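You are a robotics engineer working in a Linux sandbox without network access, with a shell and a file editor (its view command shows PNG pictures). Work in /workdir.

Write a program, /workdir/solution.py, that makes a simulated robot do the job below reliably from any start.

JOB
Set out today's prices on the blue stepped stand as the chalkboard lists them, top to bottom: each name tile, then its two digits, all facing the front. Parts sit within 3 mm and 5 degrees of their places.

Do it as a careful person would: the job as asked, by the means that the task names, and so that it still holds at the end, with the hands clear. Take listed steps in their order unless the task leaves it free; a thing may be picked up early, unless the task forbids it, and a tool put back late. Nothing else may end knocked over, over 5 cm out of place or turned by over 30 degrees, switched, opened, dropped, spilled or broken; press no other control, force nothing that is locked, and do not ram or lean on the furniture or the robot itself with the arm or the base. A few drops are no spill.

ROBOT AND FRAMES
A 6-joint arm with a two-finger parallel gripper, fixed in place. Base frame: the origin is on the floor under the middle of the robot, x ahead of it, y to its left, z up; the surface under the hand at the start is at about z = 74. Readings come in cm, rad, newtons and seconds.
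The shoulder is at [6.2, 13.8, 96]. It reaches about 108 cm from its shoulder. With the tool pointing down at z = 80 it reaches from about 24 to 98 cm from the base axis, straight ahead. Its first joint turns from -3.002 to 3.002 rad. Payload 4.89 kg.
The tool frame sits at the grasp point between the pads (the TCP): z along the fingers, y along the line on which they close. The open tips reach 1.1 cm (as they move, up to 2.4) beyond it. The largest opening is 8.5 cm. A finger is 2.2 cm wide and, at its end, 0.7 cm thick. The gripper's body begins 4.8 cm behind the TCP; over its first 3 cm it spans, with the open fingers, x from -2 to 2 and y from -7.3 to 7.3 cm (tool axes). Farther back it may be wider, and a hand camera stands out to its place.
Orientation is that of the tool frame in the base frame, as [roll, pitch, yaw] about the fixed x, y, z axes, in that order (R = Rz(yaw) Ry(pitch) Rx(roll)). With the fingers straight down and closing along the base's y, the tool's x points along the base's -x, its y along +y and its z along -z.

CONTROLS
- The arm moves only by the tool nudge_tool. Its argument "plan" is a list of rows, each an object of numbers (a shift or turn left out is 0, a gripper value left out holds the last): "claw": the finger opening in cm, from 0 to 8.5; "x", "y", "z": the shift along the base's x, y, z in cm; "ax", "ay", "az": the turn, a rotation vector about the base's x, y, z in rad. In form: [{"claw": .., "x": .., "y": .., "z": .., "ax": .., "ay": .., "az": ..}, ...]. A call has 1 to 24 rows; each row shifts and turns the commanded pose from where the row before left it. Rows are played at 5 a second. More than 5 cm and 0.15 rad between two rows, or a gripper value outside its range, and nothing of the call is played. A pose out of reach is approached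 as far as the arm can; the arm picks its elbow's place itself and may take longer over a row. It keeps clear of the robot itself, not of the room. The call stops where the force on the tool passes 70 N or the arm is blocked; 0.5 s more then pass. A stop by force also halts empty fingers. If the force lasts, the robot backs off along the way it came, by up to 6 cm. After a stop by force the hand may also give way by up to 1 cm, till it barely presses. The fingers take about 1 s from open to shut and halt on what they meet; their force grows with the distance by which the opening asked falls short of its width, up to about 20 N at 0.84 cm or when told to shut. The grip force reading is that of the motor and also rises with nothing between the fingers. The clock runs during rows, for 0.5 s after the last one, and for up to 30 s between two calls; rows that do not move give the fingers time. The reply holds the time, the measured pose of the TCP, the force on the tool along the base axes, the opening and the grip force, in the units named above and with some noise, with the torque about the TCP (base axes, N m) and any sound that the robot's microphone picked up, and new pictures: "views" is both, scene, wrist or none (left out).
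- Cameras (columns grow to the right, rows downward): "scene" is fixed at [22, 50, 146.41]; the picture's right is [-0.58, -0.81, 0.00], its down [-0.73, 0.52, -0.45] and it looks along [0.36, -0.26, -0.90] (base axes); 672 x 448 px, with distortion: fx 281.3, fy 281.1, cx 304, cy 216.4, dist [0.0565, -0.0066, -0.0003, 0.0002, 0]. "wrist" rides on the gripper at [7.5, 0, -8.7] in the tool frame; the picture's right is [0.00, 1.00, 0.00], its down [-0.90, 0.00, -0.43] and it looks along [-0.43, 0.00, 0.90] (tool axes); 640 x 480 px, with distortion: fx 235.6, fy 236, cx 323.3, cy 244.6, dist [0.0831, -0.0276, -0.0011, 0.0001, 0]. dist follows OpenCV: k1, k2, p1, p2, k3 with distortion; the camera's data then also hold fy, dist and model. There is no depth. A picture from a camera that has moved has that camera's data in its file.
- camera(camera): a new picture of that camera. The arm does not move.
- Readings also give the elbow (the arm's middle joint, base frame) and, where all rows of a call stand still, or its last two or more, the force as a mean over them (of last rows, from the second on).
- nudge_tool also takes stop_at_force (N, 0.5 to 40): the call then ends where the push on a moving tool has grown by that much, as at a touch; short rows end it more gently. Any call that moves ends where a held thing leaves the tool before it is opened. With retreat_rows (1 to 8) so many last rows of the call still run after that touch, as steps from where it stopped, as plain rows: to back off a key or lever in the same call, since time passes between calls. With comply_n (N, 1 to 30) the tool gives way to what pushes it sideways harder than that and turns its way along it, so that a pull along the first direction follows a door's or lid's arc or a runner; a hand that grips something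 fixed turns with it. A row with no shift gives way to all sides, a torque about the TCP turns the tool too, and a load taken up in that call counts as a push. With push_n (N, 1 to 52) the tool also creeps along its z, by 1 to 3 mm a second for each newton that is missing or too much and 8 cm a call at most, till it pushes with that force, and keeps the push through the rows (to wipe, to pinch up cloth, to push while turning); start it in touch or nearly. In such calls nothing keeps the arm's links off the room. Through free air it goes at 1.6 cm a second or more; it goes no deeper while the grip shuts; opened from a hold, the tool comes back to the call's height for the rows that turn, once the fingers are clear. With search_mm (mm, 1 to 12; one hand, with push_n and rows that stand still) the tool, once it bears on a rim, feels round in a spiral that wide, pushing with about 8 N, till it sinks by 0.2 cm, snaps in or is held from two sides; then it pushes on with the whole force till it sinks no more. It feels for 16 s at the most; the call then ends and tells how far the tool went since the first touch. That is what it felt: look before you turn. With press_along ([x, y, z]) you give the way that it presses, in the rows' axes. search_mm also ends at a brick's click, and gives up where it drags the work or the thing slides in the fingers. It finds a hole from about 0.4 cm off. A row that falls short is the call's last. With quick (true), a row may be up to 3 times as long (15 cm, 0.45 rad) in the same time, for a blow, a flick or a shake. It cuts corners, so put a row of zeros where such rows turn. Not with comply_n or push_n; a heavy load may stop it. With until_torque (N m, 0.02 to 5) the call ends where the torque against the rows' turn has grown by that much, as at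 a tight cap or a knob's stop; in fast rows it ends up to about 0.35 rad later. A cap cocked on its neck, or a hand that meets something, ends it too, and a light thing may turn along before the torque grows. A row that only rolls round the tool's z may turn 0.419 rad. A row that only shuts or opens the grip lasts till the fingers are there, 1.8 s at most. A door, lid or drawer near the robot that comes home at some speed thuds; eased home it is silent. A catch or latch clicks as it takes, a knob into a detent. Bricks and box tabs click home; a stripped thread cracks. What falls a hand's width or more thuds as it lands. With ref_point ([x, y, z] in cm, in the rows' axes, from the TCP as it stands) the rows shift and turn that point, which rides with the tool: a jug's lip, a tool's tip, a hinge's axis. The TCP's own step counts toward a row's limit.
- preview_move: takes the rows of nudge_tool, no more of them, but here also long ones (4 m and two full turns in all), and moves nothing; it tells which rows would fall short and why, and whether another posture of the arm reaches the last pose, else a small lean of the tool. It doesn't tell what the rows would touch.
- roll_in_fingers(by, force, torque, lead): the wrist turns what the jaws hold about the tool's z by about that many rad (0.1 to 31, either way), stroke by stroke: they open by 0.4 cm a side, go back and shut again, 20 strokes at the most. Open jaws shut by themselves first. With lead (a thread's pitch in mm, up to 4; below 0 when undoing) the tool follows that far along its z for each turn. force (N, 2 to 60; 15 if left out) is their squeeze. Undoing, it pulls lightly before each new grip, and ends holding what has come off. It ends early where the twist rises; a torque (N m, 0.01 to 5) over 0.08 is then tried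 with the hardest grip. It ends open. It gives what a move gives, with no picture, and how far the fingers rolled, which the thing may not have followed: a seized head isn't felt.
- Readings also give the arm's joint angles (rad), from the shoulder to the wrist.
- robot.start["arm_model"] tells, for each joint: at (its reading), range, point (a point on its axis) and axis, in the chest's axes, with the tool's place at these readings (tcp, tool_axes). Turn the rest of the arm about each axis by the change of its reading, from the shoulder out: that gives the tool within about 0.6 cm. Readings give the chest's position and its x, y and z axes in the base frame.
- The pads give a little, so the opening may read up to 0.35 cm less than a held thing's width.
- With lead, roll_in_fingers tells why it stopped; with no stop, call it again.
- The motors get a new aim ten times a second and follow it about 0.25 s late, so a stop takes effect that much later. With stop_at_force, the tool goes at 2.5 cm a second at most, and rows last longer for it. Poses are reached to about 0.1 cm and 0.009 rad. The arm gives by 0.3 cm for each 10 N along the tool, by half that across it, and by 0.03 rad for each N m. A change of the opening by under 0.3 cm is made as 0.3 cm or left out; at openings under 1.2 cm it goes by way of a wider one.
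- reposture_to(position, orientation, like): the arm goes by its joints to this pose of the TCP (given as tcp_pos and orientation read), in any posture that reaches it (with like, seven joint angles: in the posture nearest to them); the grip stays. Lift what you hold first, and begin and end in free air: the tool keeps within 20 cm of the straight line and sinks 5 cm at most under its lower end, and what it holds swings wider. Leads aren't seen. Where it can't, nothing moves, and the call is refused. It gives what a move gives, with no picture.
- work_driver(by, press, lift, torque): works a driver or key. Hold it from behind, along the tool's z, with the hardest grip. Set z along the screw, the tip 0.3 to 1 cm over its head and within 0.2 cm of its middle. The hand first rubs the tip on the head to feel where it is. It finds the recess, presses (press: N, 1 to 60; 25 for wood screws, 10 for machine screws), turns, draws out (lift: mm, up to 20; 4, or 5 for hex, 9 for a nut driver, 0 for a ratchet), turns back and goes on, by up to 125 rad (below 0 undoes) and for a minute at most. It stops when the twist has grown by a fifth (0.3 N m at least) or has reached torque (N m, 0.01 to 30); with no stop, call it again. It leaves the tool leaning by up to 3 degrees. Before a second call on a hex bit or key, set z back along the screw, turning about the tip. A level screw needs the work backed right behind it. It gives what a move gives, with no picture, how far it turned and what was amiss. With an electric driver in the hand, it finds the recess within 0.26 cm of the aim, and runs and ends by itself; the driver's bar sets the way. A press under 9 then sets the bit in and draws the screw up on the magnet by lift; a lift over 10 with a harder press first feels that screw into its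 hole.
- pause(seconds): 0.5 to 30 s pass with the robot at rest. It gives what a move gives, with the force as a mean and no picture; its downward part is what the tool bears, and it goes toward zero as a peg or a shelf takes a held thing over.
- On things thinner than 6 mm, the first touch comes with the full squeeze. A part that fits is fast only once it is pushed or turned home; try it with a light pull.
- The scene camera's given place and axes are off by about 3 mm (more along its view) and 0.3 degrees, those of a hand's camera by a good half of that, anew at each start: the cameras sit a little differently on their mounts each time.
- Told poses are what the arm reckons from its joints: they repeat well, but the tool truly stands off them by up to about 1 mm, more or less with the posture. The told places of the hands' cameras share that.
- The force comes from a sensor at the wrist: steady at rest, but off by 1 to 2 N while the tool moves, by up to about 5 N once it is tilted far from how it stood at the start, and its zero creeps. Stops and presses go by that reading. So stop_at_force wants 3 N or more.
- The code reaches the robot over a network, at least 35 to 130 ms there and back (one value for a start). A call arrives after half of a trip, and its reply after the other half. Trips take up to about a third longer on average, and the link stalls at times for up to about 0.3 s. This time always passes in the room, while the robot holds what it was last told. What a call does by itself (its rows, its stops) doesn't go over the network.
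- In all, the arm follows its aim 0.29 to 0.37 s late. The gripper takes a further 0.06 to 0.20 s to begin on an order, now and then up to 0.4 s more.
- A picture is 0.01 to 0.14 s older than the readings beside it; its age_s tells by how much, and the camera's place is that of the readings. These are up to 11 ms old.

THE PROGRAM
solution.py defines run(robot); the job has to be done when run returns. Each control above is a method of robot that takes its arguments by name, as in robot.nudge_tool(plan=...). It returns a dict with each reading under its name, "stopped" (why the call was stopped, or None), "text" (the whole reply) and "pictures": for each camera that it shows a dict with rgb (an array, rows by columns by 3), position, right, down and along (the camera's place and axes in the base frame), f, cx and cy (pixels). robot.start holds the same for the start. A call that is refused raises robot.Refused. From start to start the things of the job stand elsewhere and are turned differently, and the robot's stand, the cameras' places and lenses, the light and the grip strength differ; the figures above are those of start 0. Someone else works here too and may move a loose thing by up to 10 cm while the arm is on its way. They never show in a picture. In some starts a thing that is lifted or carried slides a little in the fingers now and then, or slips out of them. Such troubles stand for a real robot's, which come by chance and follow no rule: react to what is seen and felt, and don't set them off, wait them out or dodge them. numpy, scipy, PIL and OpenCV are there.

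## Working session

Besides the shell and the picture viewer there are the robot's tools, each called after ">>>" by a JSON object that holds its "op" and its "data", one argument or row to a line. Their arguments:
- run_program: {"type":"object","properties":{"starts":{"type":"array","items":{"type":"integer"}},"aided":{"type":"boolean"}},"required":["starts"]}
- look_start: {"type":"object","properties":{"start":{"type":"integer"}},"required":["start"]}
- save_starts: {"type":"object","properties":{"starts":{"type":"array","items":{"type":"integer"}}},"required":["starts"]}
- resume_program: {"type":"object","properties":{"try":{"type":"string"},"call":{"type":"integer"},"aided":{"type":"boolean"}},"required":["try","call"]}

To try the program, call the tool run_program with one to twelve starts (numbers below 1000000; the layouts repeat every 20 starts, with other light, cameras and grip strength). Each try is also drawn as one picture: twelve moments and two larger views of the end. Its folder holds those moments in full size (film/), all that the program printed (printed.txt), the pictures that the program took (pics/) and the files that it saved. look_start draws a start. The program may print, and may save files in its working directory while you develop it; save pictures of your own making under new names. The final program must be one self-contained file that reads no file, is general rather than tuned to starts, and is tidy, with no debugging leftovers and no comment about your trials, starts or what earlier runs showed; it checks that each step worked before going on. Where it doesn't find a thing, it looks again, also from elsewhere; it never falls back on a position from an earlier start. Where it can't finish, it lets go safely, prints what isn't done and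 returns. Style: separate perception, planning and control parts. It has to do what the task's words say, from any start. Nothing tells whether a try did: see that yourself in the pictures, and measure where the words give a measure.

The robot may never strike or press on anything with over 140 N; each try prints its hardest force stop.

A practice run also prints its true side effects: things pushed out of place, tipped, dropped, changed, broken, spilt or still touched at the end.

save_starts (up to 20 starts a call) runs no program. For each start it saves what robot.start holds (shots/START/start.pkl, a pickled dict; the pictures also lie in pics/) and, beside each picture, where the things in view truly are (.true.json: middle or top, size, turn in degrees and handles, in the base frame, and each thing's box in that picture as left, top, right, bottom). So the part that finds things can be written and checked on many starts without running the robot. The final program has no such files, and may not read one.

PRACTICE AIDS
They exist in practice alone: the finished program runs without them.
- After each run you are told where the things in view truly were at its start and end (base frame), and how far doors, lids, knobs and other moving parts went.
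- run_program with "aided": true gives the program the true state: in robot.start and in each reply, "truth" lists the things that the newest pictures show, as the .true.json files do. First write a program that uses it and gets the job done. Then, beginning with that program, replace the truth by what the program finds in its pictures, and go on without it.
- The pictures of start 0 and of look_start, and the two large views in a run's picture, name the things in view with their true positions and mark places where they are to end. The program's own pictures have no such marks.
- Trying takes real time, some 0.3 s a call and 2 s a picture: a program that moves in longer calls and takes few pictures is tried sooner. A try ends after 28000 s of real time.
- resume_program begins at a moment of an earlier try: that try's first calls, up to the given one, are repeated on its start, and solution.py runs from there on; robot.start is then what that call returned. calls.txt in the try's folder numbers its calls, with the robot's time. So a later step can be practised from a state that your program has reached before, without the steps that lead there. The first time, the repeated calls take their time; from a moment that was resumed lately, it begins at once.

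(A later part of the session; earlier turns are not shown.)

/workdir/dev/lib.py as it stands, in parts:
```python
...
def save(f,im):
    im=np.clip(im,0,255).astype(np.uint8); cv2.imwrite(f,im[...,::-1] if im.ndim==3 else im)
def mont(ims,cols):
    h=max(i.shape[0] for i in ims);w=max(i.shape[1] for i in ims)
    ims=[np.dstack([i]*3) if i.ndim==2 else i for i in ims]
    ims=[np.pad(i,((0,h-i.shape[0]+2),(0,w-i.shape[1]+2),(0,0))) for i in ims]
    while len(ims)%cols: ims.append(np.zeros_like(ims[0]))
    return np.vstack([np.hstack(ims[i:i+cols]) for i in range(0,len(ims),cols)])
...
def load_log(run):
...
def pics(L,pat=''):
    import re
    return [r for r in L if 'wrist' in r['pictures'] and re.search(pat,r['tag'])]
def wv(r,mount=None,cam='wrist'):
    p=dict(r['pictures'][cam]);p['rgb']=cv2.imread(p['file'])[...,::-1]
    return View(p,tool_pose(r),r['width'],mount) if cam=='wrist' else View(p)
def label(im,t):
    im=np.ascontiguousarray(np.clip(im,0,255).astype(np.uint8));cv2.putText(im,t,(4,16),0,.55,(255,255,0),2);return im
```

```bash
cd /workdir && cat src/20_views.py
```

```text
# =============================================================================================
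# Perception: pictures, pose search and edge fitting
# =============================================================================================

class View:
    """A picture and its camera. `mount` corrects the told place of a hand camera."""

    def __init__(self, picture, tool=None, opening=None, mount=None):
        self.image = np.asarray(picture["rgb"], np.float32)
        axes = np.array([picture["right"], picture["down"], picture["along"]], float).T
        self.told = make_pose(picture["position"], Rotation.from_matrix(axes).as_matrix())
        self.focal = np.array([picture["f"], picture.get("fy", picture["f"])], float)
        self.centre = np.array([picture["cx"], picture["cy"]], float)
        self.dist = np.array(picture.get("dist", np.zeros(5)), float)
        self.tool = tool
        self.set_mount(np.zeros(6) if mount is None else mount)
        self.free = np.ones(self.image.shape[:2], np.float32)
        if tool is not None:
            for part in hand_parts(opening):
                self.hide(carry(tool, part), margin=2)

    def set_mount(self, mount):
        self.pose = perturbed(self.told, mount)
        self.eye = self.pose[:3, 3]

    def project(self, points):
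        local = (np.asarray(points, float) - self.eye) @ self.pose[:3, :3]
        ideal = local[..., :2] / np.maximum(local[..., 2:], 1e-3)
        x, y = ideal[..., 0], ideal[..., 1]
        k1, k2, p1, p2, k3 = self.dist
        r2 = np.minimum(x * x + y * y, 3.0)
        gain = 1 + r2 * (k1 + r2 * (k2 + r2 * k3))
        x, y = np.clip(x, -9, 9), np.clip(y, -9, 9)
        bent = np.stack([x * gain + 2 * p1 * x * y + p2 * (r2 + 2 * x * x),
                         y * gain + 2 * p2 * x * y + p1 * (r2 + 2 * y * y)], -1)
        return bent * self.focal + self.centre

    def rays(self, pixels):
        matrix = np.array([[self.focal[0], 0, self.centre[0]],
                           [0, self.focal[1], self.centre[1]], [0, 0, 1]])
        ideal = cv2.undistortPoints(np.asarray(pixels, float).reshape(-1, 1, 2), matrix, self.dist)
        return np.c_[ideal[:, 0], np.ones(len(ideal))] @ self.pose[:3, :3].T

    def on_level(self, pixels, z):
        rays = self.rays(pixels)
        return self.eye + rays * (z - self.eye[2]) / np.minimum(rays[:, 2:], -1e-3)

    def outline(self, points):
        return cv2.convexHull(np.round(self.project(points)).astype(np.int32))

    def hide(self, corners, margin=1):
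        """Mark what lies behind this convex body as unseen."""
        hull = self.outline(corners)
        cv2.fillConvexPoly(self.free, hull, 0)
        cv2.polylines(self.free, [hull], True, 0, 2 * margin + 1)

    def sample(self, points, layer=None):
        return sample_pixels(self.image if layer is None else layer, self.project(points))

    def sees(self, points):
        return self.sample(points, self.free) > 0.99


def sample_pixels(layer, pixels, blend=cv2.INTER_LINEAR):
    shape = pixels.shape[:-1]
    if not pixels.size:
        return np.zeros(shape + layer.shape[2:], np.float32)
    flat = pixels.reshape(-1, shape[-1], 2).astype(np.float32)
    return cv2.remap(layer, flat, None, blend).reshape(shape + layer.shape[2:])


def plane_points(pose, xs, zs, y=0.0):
    """Points of an upright plane of a thing, laid out as a picture read from the front."""
    x, z = np.meshgrid(xs, zs)
    return carry(pose, np.stack([x, np.full_like(x, y), z], -1))


def level_points(xs, ys, z):
    x, y = np.meshgrid(xs, ys)
    return np.stack([x, y, np.full_like(x, z)], -1)


def ramp(values, low, high):
    return np.clip((values - low) / (high - low), 0, 1).astype(np.float32)


def search_pose(views, layers, template, z, middle, reach, yaws, cell):
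    """Best upright pose at height z for a template, a list of (points, weights).

    Each view's layer is laid on the levels of the template's points, so that trying all places
    at one yaw is a sum of shifted maps. Returns the score and the pose.
    """
    points = np.vstack([group for group, _ in template])
    weights = np.concatenate([np.full(len(group), weight / len(group))
                              for group, weight in template])
    border = int(np.linalg.norm(points[:, :2], axis=1).max() / cell) + 2
    count = 2 * int(reach / cell) + 1
    offsets = (np.arange(count + 2 * border) - border - count // 2) * cell
    levels, level_of = np.unique(np.round(points[:, 2], 1), return_inverse=True)
    maps = []
    for level in levels:
        plane = level_points(middle[0] + offsets, middle[1] + offsets, z + level)
        total = sum(view.sample(plane, layer * view.free) for view, layer in zip(views, layers))
        seen = sum(view.sample(plane, view.free) for view in views)
        maps.append(total / np.maximum(seen, 1.0))
    best = (-np.inf, None)
    for yaw in yaws:
        cells = np.round(points @ turn("z", yaw).T / cell).astype(int)[:, :2] + border
        score = np.zeros((count, count), np.float32)
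        for (i, j), level, weight in zip(cells, level_of, weights):
            score += np.float32(weight) * maps[level][j:j + count, i:i + count]
        row, column = np.unravel_index(score.argmax(), score.shape)
        if score[row, column] > best[0]:
            best = (float(score[row, column]), upright(middle[0] + offsets[border + column],
                                                       middle[1] + offsets[border + row], z, yaw))
    return best


def rectangle_marks(centre, first, second, half_sizes, spacing, keep=0.85):
    """Points on a rectangle's sides, with the sides' directions and outward normals."""
    marks = []
    for along, across, (half, off) in ((first, second, half_sizes),
                                       (second, first, half_sizes[::-1])):
        steps = np.linspace(-keep, keep, max(3, int(2 * half / spacing))) * half
        for side in (-1, 1):
            marks += [(centre + t * along + side * off * across, along, side * across)
                      for t in steps]
    return np.array(marks)


PROFILE_STEP = 0.25


def edge_profiles(view, marks, span):
    """The picture across each mark, from inside to outside, `span` pixels either way."""
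    pixels = view.project(marks[:, 0])
    along = unit(view.project(marks[:, 0] + 0.05 * marks[:, 1]) - pixels)
    normals = np.c_[-along[:, 1], along[:, 0]]
    outward = view.project(marks[:, 0] + 0.05 * marks[:, 2]) - pixels
    normals *= np.where((normals * outward).sum(1) < 0, -1, 1)[:, None]
    offsets = np.arange(-span, span + 0.01, PROFILE_STEP)
    lines = pixels[:, None] + offsets[None, :, None] * normals[:, None]
    profiles = sum(sample_pixels(view.image, lines + shift * along[:, None], cv2.INTER_CUBIC)
                   for shift in (-1, 0, 1)) / 3
    return profiles, sample_pixels(view.free, lines) > 0.99, offsets, pixels, normals


def find_edges(view, marks, span, respond, least):
    """For each mark, the place near it where `respond` peaks. Returns found, pixels, normals."""
    profiles, seen, offsets, pixels, normals = edge_profiles(view, marks, span + 2.5)
    response = respond(profiles)
    clear = maximum_filter(~seen, size=(1, int(3 / PROFILE_STEP))) == 0
    peaks = (response >= np.roll(response, 1, 1)) & (response > np.roll(response, -1, 1))
    usable = peaks & clear & (np.abs(offsets) <= span) & (response > least)
    ranked = np.where(usable, np.sqrt(np.abs(response)) * np.exp(-0.5 * (offsets / span) ** 2), 0)
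    rows, at = np.arange(len(marks)), ranked.argmax(1).clip(1, len(offsets) - 2)
    before, peak, after = (response[rows, at + k] for k in (-1, 0, 1))
    fine = 0.5 * (before - after) / np.minimum(before - 2 * peak + after, -1e-9)
    found = (ranked.max(1) > 0) & clear[:, len(offsets) // 2]
    return found, pixels + (offsets[at] + fine.clip(-1, 1) * PROFILE_STEP)[:, None] * normals, normals


def slope(profiles, order=1):
    return gaussian_filter1d(profiles, 0.7 / PROFILE_STEP, axis=1, order=order,
                             mode="nearest") / PROFILE_STEP ** order


def carry_marks(pose, marks):
    return np.stack([carry(pose, marks[:, 0]), marks[:, 1] @ pose[:3, :3].T,
                     marks[:, 2] @ pose[:3, :3].T], 1)


@dataclass
class Fit:
    pose: np.ndarray
    matched: list           # for each view, which of its marks lie on an edge
    mount: np.ndarray = None

    @property
    def count(self):
        return int(sum(hits.sum() for hits in self.matched))


def fit_pose(views, pose, marks_for, respond, least, spans, slack, mount=None):
    """Move a pose till its marks lie on the pictures' edges.

    marks_for(view, pose) gives the marks in the thing's frame. `slack` says how far the pose
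    may move along and about each of its axes. With `mount`, the hand camera's mounting is
    fitted too.
    """
    slack = np.array(slack, float)
    if mount is not None:
        slack = np.r_[slack, [0.2] * 3, [0.004] * 3]
    loose = np.flatnonzero(slack)
    change = np.r_[np.zeros(6), [] if mount is None else mount]

    def placed(values):
        change[loose] = values * slack[loose]
        if mount is not None:
            for view in views:
                view.set_mount(change[6:])
        return perturbed(pose, change[:6])

    def misses(now, sightings):
        return [((view.project(carry(now, marks[:, 0])) - pixels) * normals).sum(1)
                for view, (marks, _, pixels, normals) in zip(views, sightings)]

    def residuals(values, sightings):
        errors = misses(placed(values), sightings)
        return np.concatenate([error[found] for error, (_, found, _, _) in zip(errors, sightings)]
                              + [0.3 * values])

    values = change[loose] / slack[loose]
    for span in spans:
        now = placed(values)
        sightings = []
        for view in views:
            marks = marks_for(view, now)
            sightings.append((marks, *find_edges(view, carry_marks(now, marks), span,
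                                                 respond, least)))
        values = least_squares(residuals, values, args=(sightings,), loss="cauchy",
                               f_scale=0.2 * span, max_nfev=25).x
    now = placed(values)
    matched = [found & (np.abs(error) < 0.8)
               for error, (_, found, _, _) in zip(misses(now, sightings), sightings)]
    return Fit(now, matched, None if mount is None else change[6:].copy())


X_AXIS, Y_AXIS, Z_AXIS = np.eye(3)
ALL_ROUND = np.radians(np.arange(-180, 180, 5))
WORK_MIDDLE, WORK_REACH = (65.0, 5.0), 70.0


# =============================================================================================
# Perception: the stand
# =============================================================================================

def blueness(image):
    red, green, blue = np.moveaxis(image + 8, -1, 0)
    return ramp(blue / red, 1.5, 2.0) * ramp(blue / green, 1.2, 1.45) * ramp(blue, 40, 65)


def rim_marks(slots):
    return np.vstack([rectangle_marks(slot_rim(step, column), X_AXIS, Y_AXIS,
                                      tile_size(SLOTS[column][0])[:2] / 2 + RIM_MARGIN, 0.8, 0.7)
                      for step, column in slots])


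ALL_SLOTS = [(step, column) for step in range(STEPS) for column in range(len(SLOTS))]


def find_stand(views):
    """A rough pose of the stand from its blue treads and dark slots, or None."""
    tread, slots, beside = [], [], []
    for step in range(STEPS):
        y, z = step * STEP_DEEP, step * STEP_RISE
        tread += [grid(np.linspace(STAND_LEFT + 1, STAND_RIGHT - 1, 7), [y - 1.6, y + 1.6], [z])]
        slots += [grid([-4, -2, 0, 2, 4, 7.4, 9, 12, 13.6], [y], [z])]
        beside += [grid([STAND_LEFT - 1.5, STAND_RIGHT + 1.5], [y], [z])]
    template = [(np.vstack(tread), 1.0), (np.vstack(slots), -0.7), (np.vstack(beside), -0.3)]
    layers = [blueness(view.image) for view in views]
    z = TABLE_Z + RIM_OVER_TABLE
    _, pose = search_pose(views, layers, template, z, WORK_MIDDLE, WORK_REACH, ALL_ROUND, 0.8)
    score, pose = search_pose(views, layers, template, z, pose[:2, 3], 3.0,
                              yaw_of(pose) + np.radians(np.arange(-8, 8.1, 1)), 0.2)
    return pose if score > 0.45 else None


def rim_response(profiles):
    return -slope(profiles.min(2), order=2)


def fit_stand(views, pose, spans, slack, mount=None, slots=ALL_SLOTS):
    marks = rim_marks(slots)
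    return fit_pose(views, pose, lambda view, now: marks, rim_response, 6.0, spans, slack, mount)


# =============================================================================================
# Perception: the board
# =============================================================================================

def slateness(image):
    red, green, blue = np.moveaxis(cv2.GaussianBlur(image, (0, 0), 0.8) + 4, -1, 0)
    return (ramp(green / red, 1.0, 1.1) * ramp(green / red, 1.9, 1.6)
            * ramp(blue / green, 0.7, 0.8) * ramp(blue / green, 1.25, 1.12)
            * ramp(green, 20, 32) * ramp(green, 150, 120))


def woodness(image):
    red, green, blue = np.moveaxis(image + 4, -1, 0)
    return ramp(red / blue, 1.15, 1.35) * ramp(red / green, 1.8, 1.5) * ramp(red, 60, 100)


def find_board(views):
    """A rough pose of the board from its dark slate in a wooden frame, or None."""
    lean = slate_pose(np.eye(4))
    wide, high = SLATE_WIDE / 2, SLATE_HIGH / 2
    heights = np.linspace(1 - high, high - 1, 6)
    slate = np.vstack([grid([1 - wide, 3, 6, wide - 1], [0], heights),
                       grid([-12, -8, -4, 0, 10, 14], [0], heights[[0, -1]])])
    frame = np.vstack([grid([-wide - 0.8, wide + 0.8], [0], heights),
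                       grid(np.linspace(-wide, wide, 6), [0], [-high - 0.8, high + 0.8])])
    template = [(carry(lean, slate), 1.0), (carry(lean, frame), -0.6)]
    layers = [slateness(view.image) - 0.5 * woodness(view.image) for view in views]
    z = TABLE_Z + SLATE_OVER_TABLE
    facing_robot = np.radians(np.arange(-180, 21, 5))
    _, pose = search_pose(views, layers, template, z, (85.0, 0.0), WORK_REACH, facing_robot, 0.8)
    score, pose = search_pose(views, layers, template, z, pose[:2, 3], 4.0,
                              yaw_of(pose) + np.radians(np.arange(-8, 8.1, 1)), 0.25)
    return (score, pose)


def fit_board(views, pose):
    marks = carry_marks(slate_pose(np.eye(4)), rectangle_marks(
        np.zeros(3), X_AXIS, Z_AXIS, (SLATE_WIDE / 2, SLATE_HIGH / 2), 1.0, 0.95))
    return fit_pose(views, pose, lambda view, now: marks,
                    lambda profiles: slope(profiles[..., 0] - 0.6 * profiles[..., 2]), 5.0,
                    (12, 8, 4, 2), (3, 3, 0.5, 0.02, 0.01, 0.15))
```

```bash
cd /workdir && cat src/60_arm.py src/70_ctl.py dev/lib.py dev/logger.py dev/aided.py
```

```text
# =============================================================================================
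# Planning: reach and paths
# =============================================================================================

FINGERS_DOWN = np.diag([-1.0, 1.0, -1.0])


def hand_rotation(heading, tilt=0.0, lean=0.0):
    """Fingers down, camera looking toward `heading`; `tilt` raises its gaze, `lean` rolls it."""
    return Rotation.from_euler("ZYX", [heading, -tilt, lean]).as_matrix() @ FINGERS_DOWN


def hand_angles(pose):
    heading, pitch, lean = Rotation.from_matrix(pose[:3, :3] @ FINGERS_DOWN).as_euler("ZYX")
    return np.array([heading, -pitch, lean])


def view_pose(target, heading, elevation, distance, lift=np.radians(17)):
    """Tool pose whose camera sees `target` from this side, `lift` clear of the fingers' side."""
    gaze = turn("z", heading) @ (np.cos(elevation), 0, -np.sin(elevation))
    rotation = hand_rotation(heading, np.pi / 2 - elevation + lift - CAMERA_PITCH)
    return make_pose(np.asarray(target) - distance * gaze - rotation @ CAMERA_IN_TOOL, rotation)


class Kinematics:
    """The arm's joints, to tell which poses it reaches in its present kind of posture."""

    def __init__(self, start):
        model = start["arm_model"]
        chest = make_pose(start["chest position"], np.array(start["chest axes"]).T)
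        ranges = np.array(model["range"])
        live = ranges[:, 1] > ranges[:, 0]
        self.low, self.high = ranges[live].T
        self.rest = np.array(model["at"])[live]
        self.points = carry(chest, np.array(model["point"])[live])
        self.axes = unit(np.array(model["axis"])[live] @ chest[:3, :3].T)
        self.rest_tool = tool_pose(start)
        self.base = self.points[0, :2]

    def bearing(self, position):
        """The first joint's angle, about, with the tool over this place."""
        def angle(place):
            way = place[:2] - self.base
            return np.arctan2(way[1], way[0]) - np.arcsin(13.0 / max(np.linalg.norm(way), 14.0))
        return self.rest[0] + angle(np.asarray(position)) - angle(self.rest_tool[:3, 3])

    def angles(self, pose):
        """hand_angles, with the heading counted so that the last joint stays in its range."""
        angles = hand_angles(pose)
        bearing = self.bearing(pose[:3, 3])
        angles[0] = bearing + wrap(angles[0] - bearing)
        return angles

    def forward(self, joints):
        moved, points, axes = np.eye(4), [], []
        turns = Rotation.from_rotvec(self.axes * (joints - self.rest)[:, None]).as_matrix()
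        for point, axis, rotation in zip(self.points, self.axes, turns):
            points.append(carry(moved, point))
            axes.append(moved[:3, :3] @ axis)
            moved = moved @ make_pose(point - rotation @ point, rotation)
        return moved @ self.rest_tool, np.array(points), np.array(axes)

    def solve(self, pose):
        """Joint angles for a pose, or None."""
        joints = self.rest.copy()
        joints[0] = self.bearing(pose[:3, 3])
        joints[-1] = joints[0] - self.angles(pose)[0]
        for _ in range(40):
            tool, points, axes = self.forward(joints)
            error = np.r_[(pose[:3, 3] - tool[:3, 3]) / 40,
                          Rotation.from_matrix(pose[:3, :3] @ tool[:3, :3].T).as_rotvec()]
            if np.abs(error).max() < 5e-4:
                return joints
            jacobian = np.c_[np.cross(axes, tool[:3, 3] - points) / 40, axes].T
            step = np.linalg.solve(jacobian.T @ jacobian + 1e-4 * np.eye(6), jacobian.T @ error)
            joints = np.clip(joints + step * min(1.0, 0.4 / np.abs(step).max()),
                             self.low, self.high)
        return None

    def reaches(self, pose):
        joints = self.solve(pose)
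        if joints is None:
            return False
        room = np.minimum(joints - self.low, self.high - joints)
        return bool(room.min() > 0.1 and abs(np.sin(joints[4])) > 0.3)

    def between(self, first, last, stride=4.6, swing=0.13):
        """Poses from just after `first` up to `last`, evenly spaced."""
        start, end = self.angles(first), self.angles(last)
        count = int(max(1, np.ceil(apart(first, last) / stride),
                        np.ceil(np.abs(end - start).sum() / swing)))
        return [make_pose(first[:3, 3] + share * (last[:3, 3] - first[:3, 3]),
                          hand_rotation(*(start + share * (end - start))))
                for share in np.arange(1, count + 1) / count]


# =============================================================================================
# Control: the arm
# =============================================================================================

class Arm:
    """Moves the tool to poses and keeps track of the pose last commanded."""

    def __init__(self, robot):
        self.robot = robot
        self.kinematics = Kinematics(robot.start)
        self.reply = robot.start
        self.aim = tool_pose(robot.start)
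        self.mount = np.zeros(6)

    @property
    def pose(self):
        return tool_pose(self.reply)

    @property
    def opening(self):
        return self.reply["width"]

    def play(self, rows, **options):
        self.reply = self.robot.nudge_tool(plan=rows, **options)
        if self.reply["stopped"] or apart(self.aim, self.pose) > 0.6:
            self.aim = self.pose
            return False
        return True

    def follow(self, waypoints, opening=None, stride=4.6, **options):
        """Go through the waypoints. False where the move ended early."""
        poses = [self.aim]
        for waypoint in waypoints:
            poses += self.kinematics.between(poses[-1], waypoint, stride)
        for first in range(0, len(poses) - 1, 24):
            piece = poses[first:first + 25]
            rows = []
            for before, after in zip(piece, piece[1:]):
                spin = Rotation.from_matrix(after[:3, :3] @ before[:3, :3].T).as_rotvec()
                values = np.r_[after[:3, 3] - before[:3, 3], spin]
                rows.append(dict(zip(("x", "y", "z", "ax", "ay", "az"), values.tolist())))
            if opening is not None:
                rows[0]["claw"] = float(opening)
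            self.aim = piece[-1]
            if not self.play(rows, **options):
                return False
        return True

    def set_fingers(self, opening):
        self.play([{"claw": float(opening)}])
        return self.opening

    def look(self):
        """A wrist picture, taken at rest."""
        self.play([{"z": 0.0}], views="wrist")
        return self.wrist_view()

    def wrist_view(self):
        return View(self.reply["pictures"]["wrist"], self.pose, self.opening, self.mount)

import glob,pickle,json,time,sys,os
_src=''.join(open(f).read() for f in sorted(glob.glob('/workdir/src/*.py')))
open('/workdir/dev/built.py','w').write(_src)
sys.path.insert(0,'/workdir/dev')
from built import *
import built
def views_of(r,mount=None):
    V={}
    for k,p in r['pictures'].items():
        V[k]=View(p,tool_pose(r),r['width'],mount) if k=='wrist' else View(p)
    return V
def start(i): return pickle.load(open(f'/workdir/shots/{i}/start.pkl','rb'))
def save(f,im):
    im=np.clip(im,0,255).astype(np.uint8); cv2.imwrite(f,im[...,::-1] if im.ndim==3 else im)
def mont(ims,cols):
    h=max(i.shape[0] for i in ims);w=max(i.shape[1] for i in ims)
    ims=[np.dstack([i]*3) if i.ndim==2 else i for i in ims]
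    ims=[np.pad(i,((0,h-i.shape[0]+2),(0,w-i.shape[1]+2),(0,0))) for i in ims]
    while len(ims)%cols: ims.append(np.zeros_like(ims[0]))
    return np.vstack([np.hstack(ims[i:i+cols]) for i in range(0,len(ims),cols)])
def dots(im,px,col,r=1):
    for p in px.reshape(-1,2): cv2.circle(im,(int(round(p[0])),int(round(p[1]))),r,col,-1)
def ps(p): return None if p is None else f'({p[0,3]:.2f},{p[1,3]:.2f},{p[2,3]:.2f},{np.degrees(yaw_of(p)):.1f})'
np.set_printoptions(precision=3,suppress=True,linewidth=170)
def load_log(run):
    run=run if run.startswith('/') else '/workdir/runs/'+run
    L=pickle.load(open(run+'/log.pkl','rb'))
    files={c:sorted(glob.glob(f'{run}/pics/*_{c}.png')) for c in ('wrist','scene')}
    k={'wrist':0,'scene':0}
    for r in L:
        for c,p in r['pictures'].items():
            while True:
                f=files[c][k[c]];k[c]+=1
                if np.allclose(json.load(open(f[:-4]+'.json'))['position'],p['position'],atol=.02): break
            p['file']=f
    return L
def pics(L,pat=''):
    import re
    return [r for r in L if 'wrist' in r['pictures'] and re.search(pat,r['tag'])]
def wv(r,mount=None,cam='wrist'):
    p=dict(r['pictures'][cam]);p['rgb']=cv2.imread(p['file'])[...,::-1]
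    return View(p,tool_pose(r),r['width'],mount) if cam=='wrist' else View(p)
def label(im,t):
    im=np.ascontiguousarray(np.clip(im,0,255).astype(np.uint8));cv2.putText(im,t,(4,16),0,.55,(255,255,0),2);return im

import pickle as _pk
class Spy:
    """development only: records every reply"""
    def __init__(s,robot): s.r=robot; s.start=robot.start; s.Refused=robot.Refused; s.log=[]; s.tag='start'; s.keep(robot.start,{})
    def keep(s,r,kw):
        q={k:v for k,v in r.items() if k!='pictures'}
        q['pictures']={k:{a:b for a,b in p.items() if a!='rgb'} for k,p in r.get('pictures',{}).items()}
        q['tag']=s.tag; q['kw']=kw; s.log.append(q); return r
    def nudge_tool(s,**kw): return s.keep(s.r.nudge_tool(**kw),kw)
    def camera(s,**kw): return s.keep(s.r.camera(**kw),kw)
    def pause(s,**kw): return s.keep(s.r.pause(**kw),kw)
    def preview_move(s,**kw): return s.r.preview_move(**kw)
    def dump(s): _pk.dump(s.log,open('log.pkl','wb'))

NAMES=['tomato','eight','five','cassava','four','two','lime','seven','zero','onion','five','eight','orange','three','five']
def run(robot):
    import contextlib
    robot=Spy(robot)
    with open('out.txt','w') as o, contextlib.redirect_stdout(o):
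        try: job(robot)
        finally: robot.dump()
def job(robot):
    arm=Arm(robot);K=arm.kinematics
    known=[]
    def tpose(t): return upright(*t['centre'],np.radians(t['yaw']))
    def note():
        for t in arm.reply.get('truth',[]):
            same=[k for k in known if k['name']==t['name']]
            k=min(same,key=lambda k:np.linalg.norm(np.subtract(k['centre'],t['centre'])),default=None)
            d=np.inf if k is None else np.linalg.norm(np.subtract(k['centre'],t['centre']))
            if d>.25 and t['centre'][2]<78 or k is None:
                if k is not None and len(same)>={'number five tile':3,'number eight tile':2}.get(t['name'],1):
                    print('MOVED',robot.tag,arm.reply['clock'],k['name'],k['centre'],k['yaw'],'->',t['centre'],t['yaw'],t['tilt']); k.update(t)
                else: known.append(dict(t))
    def look(tag):
        robot.tag=tag; v=arm.look(); note(); return v
    def go(ps,**kw):
        ok=arm.follow(ps,**kw)
        if not ok and not kw.get('stop_at_force'): print('STOP',robot.tag,arm.reply['clock'],arm.reply['stopped'],arm.reply['tcp_pos'],arm.opening)
        return ok
    note()
    stand=find_stand([View(robot.start['pictures']['scene']),arm.wrist_view()])
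    mid=carry(stand,(6.2,8.8,4.4));az=np.arctan2(mid[1],mid[0]);yaw=yaw_of(stand)
    V=[]
    for d in (.45,0,-.45):
        go([make_pose(turn('z',az+d)@(54,0,112),hand_rotation(az+d,.5 if d==0 else .3))]);V.append(look('survey'))
    s,board=find_board(V);f=fit_board(V,board);board=f.pose;print('board',s,f.count,board[:3,3],np.degrees(yaw_of(board)))
    S=[]
    for p in (view_pose(mid,yaw+np.pi/2,1.2,22),view_pose(mid,yaw,1.3,22),view_pose(mid,yaw+np.pi,1.3,22)):
        go([p]);S.append(look('stand'))
    f=fit_stand(S,stand,(9,6,4),(1,1,.5,0,0,.05));f.pose[2,3]=77.28;f=fit_stand(S,f.pose,(6,4,2.5,2),(1,1,0,0,0,.05),np.zeros(6))
    stand=f.pose;arm.mount=f.mount;print('stand',stand[:3,3],np.degrees(yaw_of(stand)),f.mount,f.count)
    go([make_pose(arm.aim[:3,3]*(1,1,0)+(0,0,102),arm.aim[:3,:3])])
    go([view_pose(board[:3,3],yaw_of(board)+np.pi/2+.25,.55,42)]);look('board')
    for key in ('number','name'):
        T=[k for k in known if key in k['name'] and 'rack' not in k['name']]
        c=np.mean([k['centre'] for k in T],0);y=np.radians(T[0]['yaw'])
        for p in (view_pose(c,y+np.pi/2,.9,30),view_pose(c,y+np.pi/2,1.4,27)):
            if not K.reaches(p): print('no reach',key);continue
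            hi=lambda q:raised(q,max(0,100-q[2,3]))
            go([hi(arm.aim),hi(p),p]);look('rack '+key)
    def up(p,z): return raised(p,z-p[2,3])
    def highest(p):
        for z in (100,97,94,91,88.5):
            if K.reaches(up(p,z)): return up(p,z)
        return up(p,88.5)
    def inner(p):
        q=up(p,100)
        while not K.reaches(q) and np.linalg.norm(q[:2,3])>60: q[:2,3]*=.98
        return q
    go([inner(arm.aim)])
    for n,name in enumerate(NAMES):
        step,col=4-n//3,n%3
        def grasp():
            t=min([k for k in known if name in k['name'] and not k.get('used')],key=lambda k:np.hypot(*k['centre'][:2]))
            for side in (1,-1):
                G=make_pose((0,0,3.2),np.diag([side,-side,-1.]))
                if K.reaches(tpose(t)@G): break
            else: print('unreachable',t)
            return t,side,G,tpose(t)@G
        robot.tag=f'{n} approach'
        t,side,G,g=grasp()
        go([inner(g),highest(g),raised(g,6)],opening=3.4);look(f'{n} hover')
        for k in range(3):
            t,side,G,g2=grasp()
            if apart(g,g2)<.3: break
            g=g2;go([highest(arm.aim),highest(g),raised(g,6)]);look(f'{n} hover')
        robot.tag=f'{n} descend'
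        if not go([g2],stride=1.5,stop_at_force=10): print('BLOCKED',n,arm.reply['tcp_pos'],arm.reply['stopped'])
        w=arm.set_fingers(0);t['used']=1
        if not 1.2<w<1.6: print('BAD GRIP',n,w)
        def held(tag):
            look(f'{n} {tag}')
            L=[q for q in arm.reply['truth'] if q['name']==t['name']]
            if not L: print('  ',n,name,tag,'not in truth',arm.opening);return None
            q=min(L,key=lambda q:np.linalg.norm(q['centre']-arm.pose[:3,3]))
            rel=carry(np.linalg.inv(arm.pose),q['centre'])
            if np.linalg.norm(rel-(0,0,3.2))>.2 or q['tilt']>1: print('   SLIP',n,name,tag,rel.round(2),q,arm.opening)
            return rel
        seat=seated_pose(stand,step,col)@G
        front=up(shifted(stand,(SLOTS[col][1],-8,0))@G,88.5)
        robot.tag=f'{n} carry';t0=arm.reply['clock']
        def lost(stage):
            p=arm.pose[:3,3].copy()
            arm.set_fingers(8.5);go([highest(arm.aim)]);a=np.arctan2(p[1],p[0])
            go([view_pose((p[0],p[1],77),a,1.25,28)]);look(f'{n} lost')
            L=[q for q in arm.reply['truth'] if q['name']==t['name'] and (q['tilt']>1 or abs(q['centre'][2]-77.4)>.1 and q['centre'][2]<78.2)] or [q for q in arm.reply['truth'] if q['name']==t['name']]
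            print('   DROP',n,name,stage,'dt',round(arm.reply['clock']-t0,1),'tcp in stand',carry(np.linalg.inv(stand),p).round(1),'from pick',(p-g2[:3,3]).round(1),[(q['centre'],carry(np.linalg.inv(stand),q['centre']).round(1).tolist(),q['yaw'],q['tilt']) for q in L])
            if L:
                c=min(L,key=lambda q:np.linalg.norm(q['centre']-p))['centre']
                for h in (-1.2,1.2):
                    v=view_pose(c,a+h,1.15,24)
                    if K.reaches(v): go([v]);look(f'{n} lost')
            go([inner(arm.aim)])
        go([up(g2,88.5),front,raised(seat,5)])
        if arm.opening<1: lost('carry');continue
        rel=held('over')
        if arm.opening<1: lost('over');continue
        if rel is None: rel=np.array([0,0,3.2])
        seat=shifted(seat,(-rel[0] if abs(rel[0])>.2 else 0,0,3.2-rel[2] if abs(rel[2]-3.2)>.2 else 0))
        go([raised(seat,2.4)],stride=1.);held('low')
        for off in ((0,0),(.1,0),(-.1,0),(0,.12),(0,-.12),(0,0)):
            if arm.opening<1: break
            s=shifted(seat,(*off,0))
            if off!=(0,0): go([raised(arm.aim,1),raised(s,2.4)])
            robot.tag=f'{n} insert';go([raised(s,-.2)],stride=.5,stop_at_force=6)
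            if arm.pose[2,3]-seat[2,3]<.3: break
            print('   SHORT',n,name,off,round(arm.pose[2,3]-seat[2,3],2));look(f'{n} short')
        if arm.opening<1: lost('insert');continue
        arm.set_fingers(2.2);go([raised(arm.aim,5)]);look(f'{n} placed');go([up(arm.aim,100)])
    go([view_pose(mid,yaw+np.pi/2,.8,32)],opening=8.5);look('end')
    for q in arm.reply['truth']:
        if q['tilt']>1: print(q['name'],carry(np.linalg.inv(stand),q['centre']).round(1),q['yaw'],q['tilt'],end=' | ')
```

```bash
cd /workdir && cat > dev/t4.py <<'E'
from lib import *
L=load_log('008_start3')
P=pics(L)
print([r['tag'] for r in P])
sel=[r for r in P if r['tag'] in('survey','stand','board','rack number','rack name')]
save('dev/m.png',mont([label(wv(r).image,r['tag']) for r in sel[:12]],3))
print(L[0]['truth'][:3]); print(L[0].keys())
E
python3 dev/t4.py
```

```text
['start', 'survey', 'survey', 'survey', 'stand', 'stand', 'stand', 'board', 'rack number', 'rack number', 'rack name', 'rack name', '0 hover', '0 lost', '0 lost', '0 lost', '1 hover', '1 over', '1 low', '1 placed', '2 hover', '2 over', '2 low', '2 placed', '3 hover', '3 over', '3 low', '3 placed', '4 hover', '4 over', '4 low', '4 placed', '5 hover', '5 over', '5 low', '5 placed', '6 hover', '6 over', '6 low', '6 placed', '7 hover', '7 over', '7 low', '7 placed', '8 hover', '8 over', '8 low', '8 placed', '9 hover', '9 over', '9 low', '9 placed', '10 hover', '10 lost', '10 lost', '10 lost', '11 hover', '11 lost', '11 lost', '11 lost', '12 hover', '12 over', '12 low', '12 placed', '13 hover', '13 over', '13 low', '13 placed', '14 hover', '14 over', '14 low', '14 placed', 'end']
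[{'name': 'lime name tile', 'centre': [30.1, 51.7, 77.4], 'size': [10.0, 1.4, 5.6], 'yaw': -47.0, 'tilt': 0, 'foot_top_z': [74.6, 80.2]}, {'name': 'orange name tile', 'centre': [39.0, 42.2, 77.4], 'size': [10.0, 1.4, 5.6], 'yaw': -47.0, 'tilt': 0, 'foot_top_z': [74.6, 80.2]}, {'name': 'tomato name tile', 'centre': [35.3, 56.5, 77.4], 'size': [10.0, 1.4, 5.6], 'yaw': -47.0, 'tilt': 0, 'foot_top_z': [74.6, 80.2]}]
dict_keys(['stopped', 'text', 'clock', 'tcp_pos', 'orientation', 'wrist_force', 'moment', 'width', 'grip_force', 'joint angles', 'elbow', 'chest position', 'chest axes', 'truth', 'arm_model', 'pictures', 'tag', 'kw'])
```

View /workdir/dev/m.png

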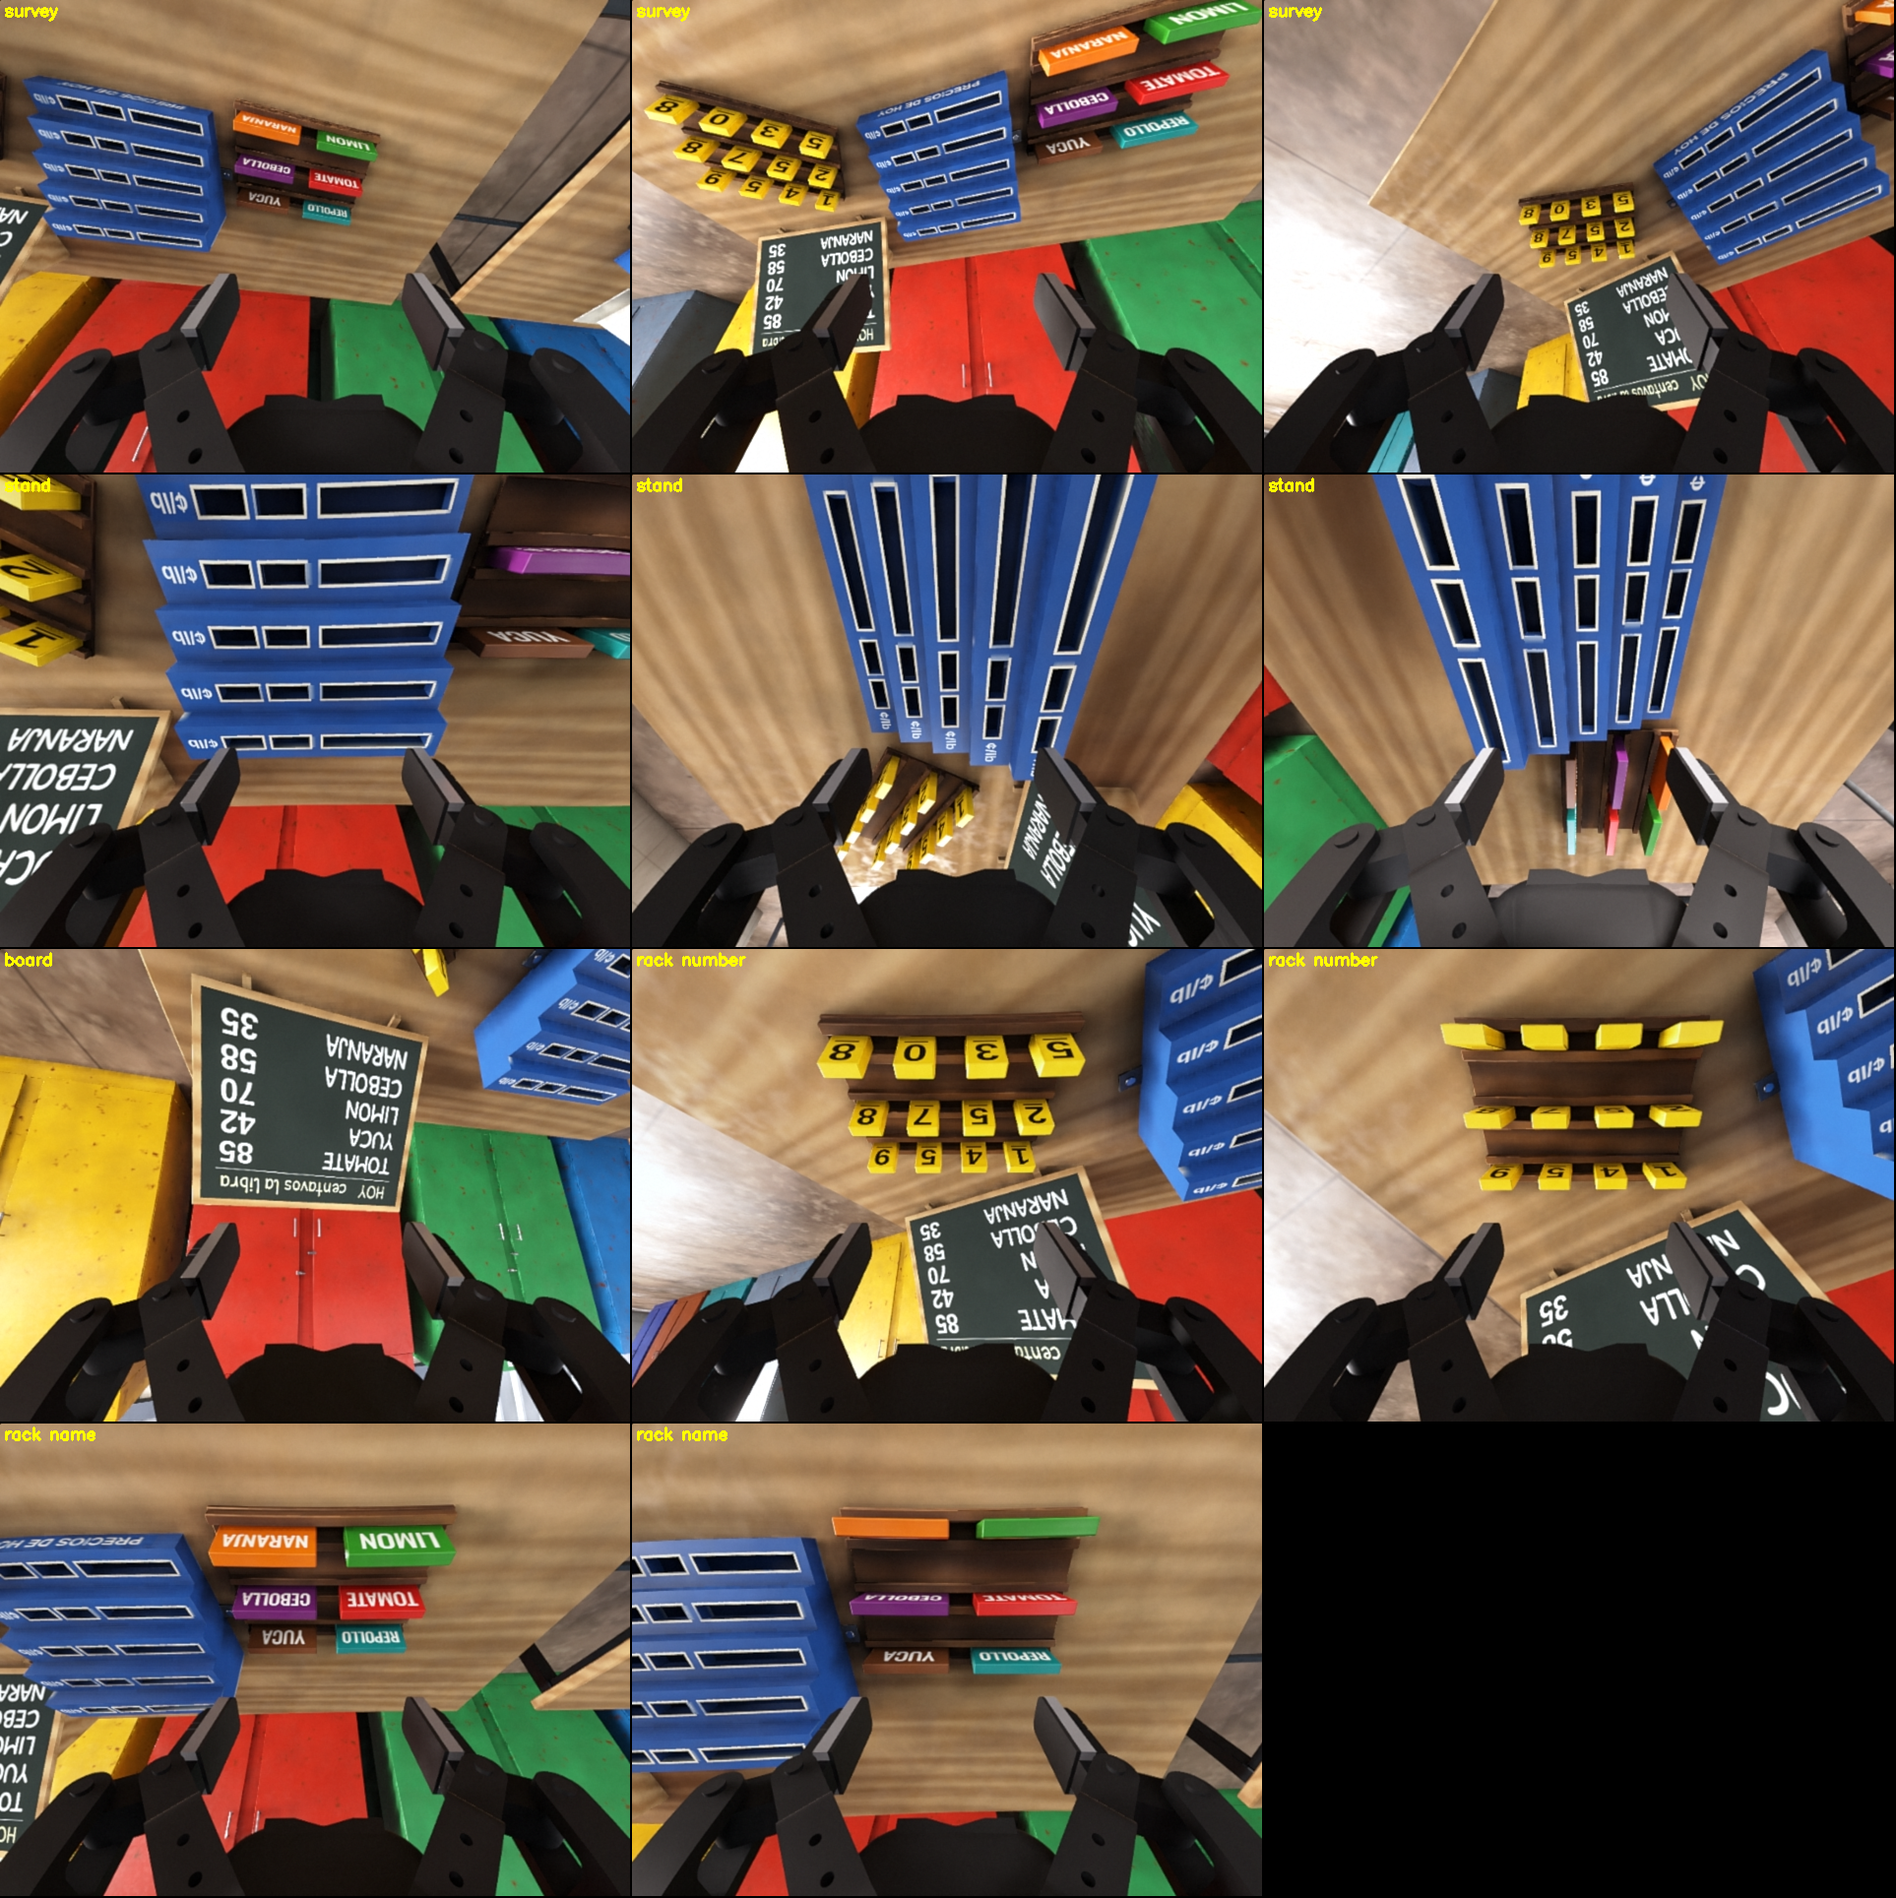

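```bash
cd /workdir && cat > dev/t4.py <<'E'
from lib import *
L=load_log('008_start3')
P=pics(L,'^(3|4) |^(0|10|11) lost')
P=[r for r in P if 'lost' not in r['tag']]+[r for r in P if 'lost' in r['tag']][::3]+pics(L,'end')
save('dev/m.png',mont([label(wv(r).image,r['tag']) for r in P[:12]],4))
E
python3 dev/t4.py; cat runs/008_start3/out.txt runs/008_start6/out.txt | cut -c1-400
```

```text
board 1.0884711742401123 173 [103.41750969  19.32796717  89.90367815] -46.465927292559144
stand [52.19481833 32.67712354 77.28      ] -45.20280873593883 [-0.09970784  0.44708628 -0.16910955  0.0016934   0.00087816  0.00456152] 814
STOP 0 carry 60.4 stopped in row 12: the held thing left the tool; the commanded pose is now the measured one [53.75, 34.17, 91.41] 0.0
MOVED 0 lost 68.5 tomato name tile [35.3, 56.5, 77.4] -47.0 -> [46.6, 27.9, 76.8] -43.0 0
   DROP 0 tomato carry dt 11.0 tcp in stand [ 0.   2.2 14.1] from pick [ 18.5 -22.3  10.8] [([46.6, 27.9, 76.8], [-0.6, -7.3, -0.5], -43.0, 0)]
STOP 10 carry 286.7 stopped in row 5: the held thing left the tool; the commanded pose is now the measured one [69.58, 12.57, 88.45] 0.0
MOVED 10 lost 295.0 number five tile [78.7, 8.1, 77.4] -77.0 -> [82.6, 9.6, 76.3] -51.0 90
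   DROP 10 five carry dt 10.2 tcp in stand [26.5 -1.8 11.2] from pick [-9.1  4.5  7.8] [([82.6, 9.6, 76.3], [37.8, 5.3, -1.0], -51.0, 90)]
STOP 11 carry 316.7 stopped in row 13: the held thing left the tool; the commanded pose is now the measured one [64.06, 26.74, 88.81] 0.0
MOVED 11 lost 325.2 number eight tile [74.9, -6.4, 77.4] -77.0 -> [57.1, 15.8, 74.7] -8.0 90
   DROP 11 eight carry dt 11.7 tcp in stand [12.6  4.2 11.5] from pick [-17.6  31.5   8.2] [([57.1, 15.8, 74.7], [15.4, -8.4, -2.6], -8.0, 90)]
number five tile [37.9  5.2 -1. ] -51.0 90 | number eight tile [15.4 -8.4 -2.6] -8.0 90 | board 0.800987958908081 224 [ 82.48878037 -37.00194657  89.653201  ] -89.24021270988894
stand [55.00497793 -6.45506339 77.28      ] -89.96711811294196 [-6.40384250e-03  3.62011746e-01 -9.30003619e-02 -7.08689480e-03
  1.79582584e-03 -2.18198918e-05] 482
   SLIP 0 tomato over [0.26 0.04 3.27] {'name': 'tomato name tile', 'centre': [72.5, -6.6, 92.2], 'size': [10.0, 1.4, 5.6], 'yaw': -90.0, 'tilt': 1, 'foot_top_z': [89.4, 95.0]} 1.4
   SLIP 0 tomato low [ 0.26 -0.06  3.32] {'name': 'tomato name tile', 'centre': [72.6, -6.3, 89.6], 'size': [10.0, 1.4, 5.6], 'yaw': -90.0, 'tilt': 1, 'foot_top_z': [86.8, 92.4]} 1.4
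   SHORT 0 tomato (0, 0) 1.48
   SHORT 0 tomato (0.1, 0) 1.49
   SHORT 0 tomato (-0.1, 0) 1.45
   SHORT 0 tomato (0, 0.12) 1.48
   SHORT 0 tomato (0, -0.12) 1.46
   SHORT 0 tomato (0, 0) 1.46
   SHORT 1 eight (0, 0) 1.38
   SHORT 1 eight (0.1, 0) 1.39
   SHORT 1 eight (-0.1, 0) 1.39
   SHORT 1 eight (0, 0.12) 1.4
   SHORT 1 eight (0, -0.12) 1.38
   SHORT 1 eight (0, 0) 1.38
   SHORT 2 five (0, 0) 1.43
   SHORT 2 five (0.1, 0) 1.42
   SHORT 2 five (-0.1, 0) 1.42
   SHORT 2 five (0, 0.12) 1.39
   SHORT 2 five (0, -0.12) 1.42
   SHORT 2 five (0, 0) 1.42
   SLIP 3 cassava over [-1.6   0.04  2.23] {'name': 'cassava name tile', 'centre': [68.1, -4.8, 90.9], 'size': [10.0, 1.4, 5.6], 'yaw': -89.0, 'tilt': 49, 'foot_top_z': [85.3, 96.5]} 1.4
   SLIP 3 cassava low [-1.54 -0.05  2.21] {'name': 'cassava name tile', 'centre': [68.2, -6.2, 87.9], 'size': [10.0, 1.4, 5.6], 'yaw': -90.0, 'tilt': 50, 'foot_top_z': [82.2, 93.5]} 1.4
   SHORT 3 cassava (0, 0) 2.87
STOP 3 short 191.5 None [68.21, -8.11, 90.32] 1.4
   SHORT 3 cassava (0.1, 0) 2.89
   SHORT 3 cassava (-0.1, 0) 2.58
   SHORT 3 cassava (0, 0.12) 2.74
   SHORT 3 cassava (0, -0.12) 2.67
   SHORT 3 cassava (0, 0) 2.71
   SHORT 4 four (0, 0) 1.37
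   SHORT 4 four (0.1, 0) 1.35
   SHORT 4 four (-0.1, 0) 1.35
   SHORT 4 four (0, 0.12) 1.37
   SHORT 4 four (0, -0.12) 1.34
   SHORT 4 four (0, 0) 1.34
   SHORT 5 two (0, 0) 1.41
   SHORT 5 two (0.1, 0) 1.41
   SHORT 5 two (-0.1, 0) 1.43
   SHORT 5 two (0, 0.12) 1.41
   SHORT 5 two (0, -0.12) 1.4
   SHORT 5 two (0, 0) 1.4
   SHORT 6 lime (0, 0) 1.4
   SHORT 6 lime (0.1, 0) 1.4
   SHORT 6 lime (-0.1, 0) 1.39
   SHORT 6 lime (0, 0.12) 1.36
   SHORT 6 lime (0, -0.12) 1.38
   SHORT 6 lime (0, 0) 1.37
   SHORT 7 seven (0, 0) 1.34
   SHORT 7 seven (0.1, 0) 1.36
   SHORT 7 seven (-0.1, 0) 1.35
   SHORT 7 seven (0, 0.12) 1.37
   SHORT 7 seven (0, -0.12) 1.33
   SHORT 7 seven (0, 0) 1.33
   SHORT 8 zero (0, 0) 1.38
   SHORT 8 zero (0.1, 0) 1.39
   SHORT 8 zero (-0.1, 0) 1.36
   SHORT 8 zero (0, 0.12) 1.36
   SHORT 8 zero (0, -0.12) 1.33
   SHORT 8 zero (0, 0) 1.33
   SLIP 9 onion over [-1.7   0.03  2.3 ] {'name': 'onion name tile', 'centre': [59.4, -4.7, 86.5], 'size': [10.0, 1.4, 5.6], 'yaw': -89.0, 'tilt': 48, 'foot_top_z': [80.9, 92.1]} 1.4
STOP 9 over 416.5 None [59.42, -8.44, 86.55] 1.4
   SLIP 9 onion low [-1.69 -0.05  1.7 ] {'name': 'onion name tile', 'centre': [59.5, -6.8, 84.8], 'size': [10.0, 1.4, 5.6], 'yaw': -89.0, 'tilt': 59, 'foot_top_z': [79.1, 90.6]} 1.4
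   SHORT 9 onion (0, 0) 3.24
   SHORT 9 onion (0.1, 0) 2.8
   SHORT 9 onion (-0.1, 0) 1.6
   SHORT 9 onion (0, 0.12) 1.68
   SHORT 9 onion (0, -0.12) 1.65
   SHORT 9 onion (0, 0) 1.65
   SHORT 10 five (0, 0) 1.39
   SHORT 10 five (0.1, 0) 1.38
   SHORT 10 five (-0.1, 0) 1.36
   SHORT 10 five (0, 0.12) 1.37
   SHORT 10 five (0, -0.12) 1.35
   SHORT 10 five (0, 0) 1.35
   SHORT 11 eight (0, 0) 1.4
   SHORT 11 eight (0.1, 0) 1.4
   SHORT 11 eight (-0.1, 0) 1.4
   SHORT 11 eight (0, 0.12) 1.39
   SHORT 11 eight (0, -0.12) 1.39
   SHORT 11 eight (0, 0) 1.39
STOP 12 carry 526.5 stopped in row 9: the held thing left the tool; the commanded pose is now the measured one [48.27, -5.63, 88.48] 0.0
MOVED 12 lost 534.5 orange name tile [72.6, 9.1, 77.4] -58.0 -> [46.2, 0.1, 74.7] -20.0 90
   DROP 12 orange carry dt 10.4 tcp in stand [-0.8 -6.7 11.2] from pick [-24.3 -14.7   7.9] [([46.2, 0.1, 74.7], [-6.6, -8.8, -2.6], -20.0, 90)]
   SHORT 13 three (0, 0) 1.37
   SHORT 13 three (0.1, 0) 1.35
   SHORT 13 three (-0.1, 0) 1.36
   SHORT 13 three (0, 0.12) 1.34
   SHORT 13 three (0, -0.12) 1.36
   SHORT 13 three (0, 0) 1.36
STOP 14 over 596.6 None [55.16, -19.41, 85.32] 1.4
   SLIP 14 five low [-0.03  0.05  1.88] {'name': 'number five tile', 'centre': [55.1, -19.4, 83.4], 'size': [3.6, 1.4, 5.6], 'yaw': -90.0, 'tilt': 0, 'foot_top_z': [80.6, 86.2]} 1.4
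   SHORT 14 five (0, 0) 3.35
   SHORT 14 five (0.1, 0) 2.76
   SHORT 14 five (-0.1, 0) 2.72
   SHORT 14 five (0, 0.12) 2.7
   SHORT 14 five (0, -0.12) 2.7
   SHORT 14 five (0, 0) 2.7
lime name tile [-0.5  8.8  6.4] -89.0 11 | orange name tile [-6.6 -8.8 -2.6] -20.0 90 | tomato name tile [-0.7 17.6 10.8] -90.0 11 | cassava name tile [-2.6 13.2  8.4] -90.0 8 | number three tile [12.2 -0.   1.5] 169.0 90 | number eight tile [ 8.4 17.5 11.3] -89.0 3 | 
```

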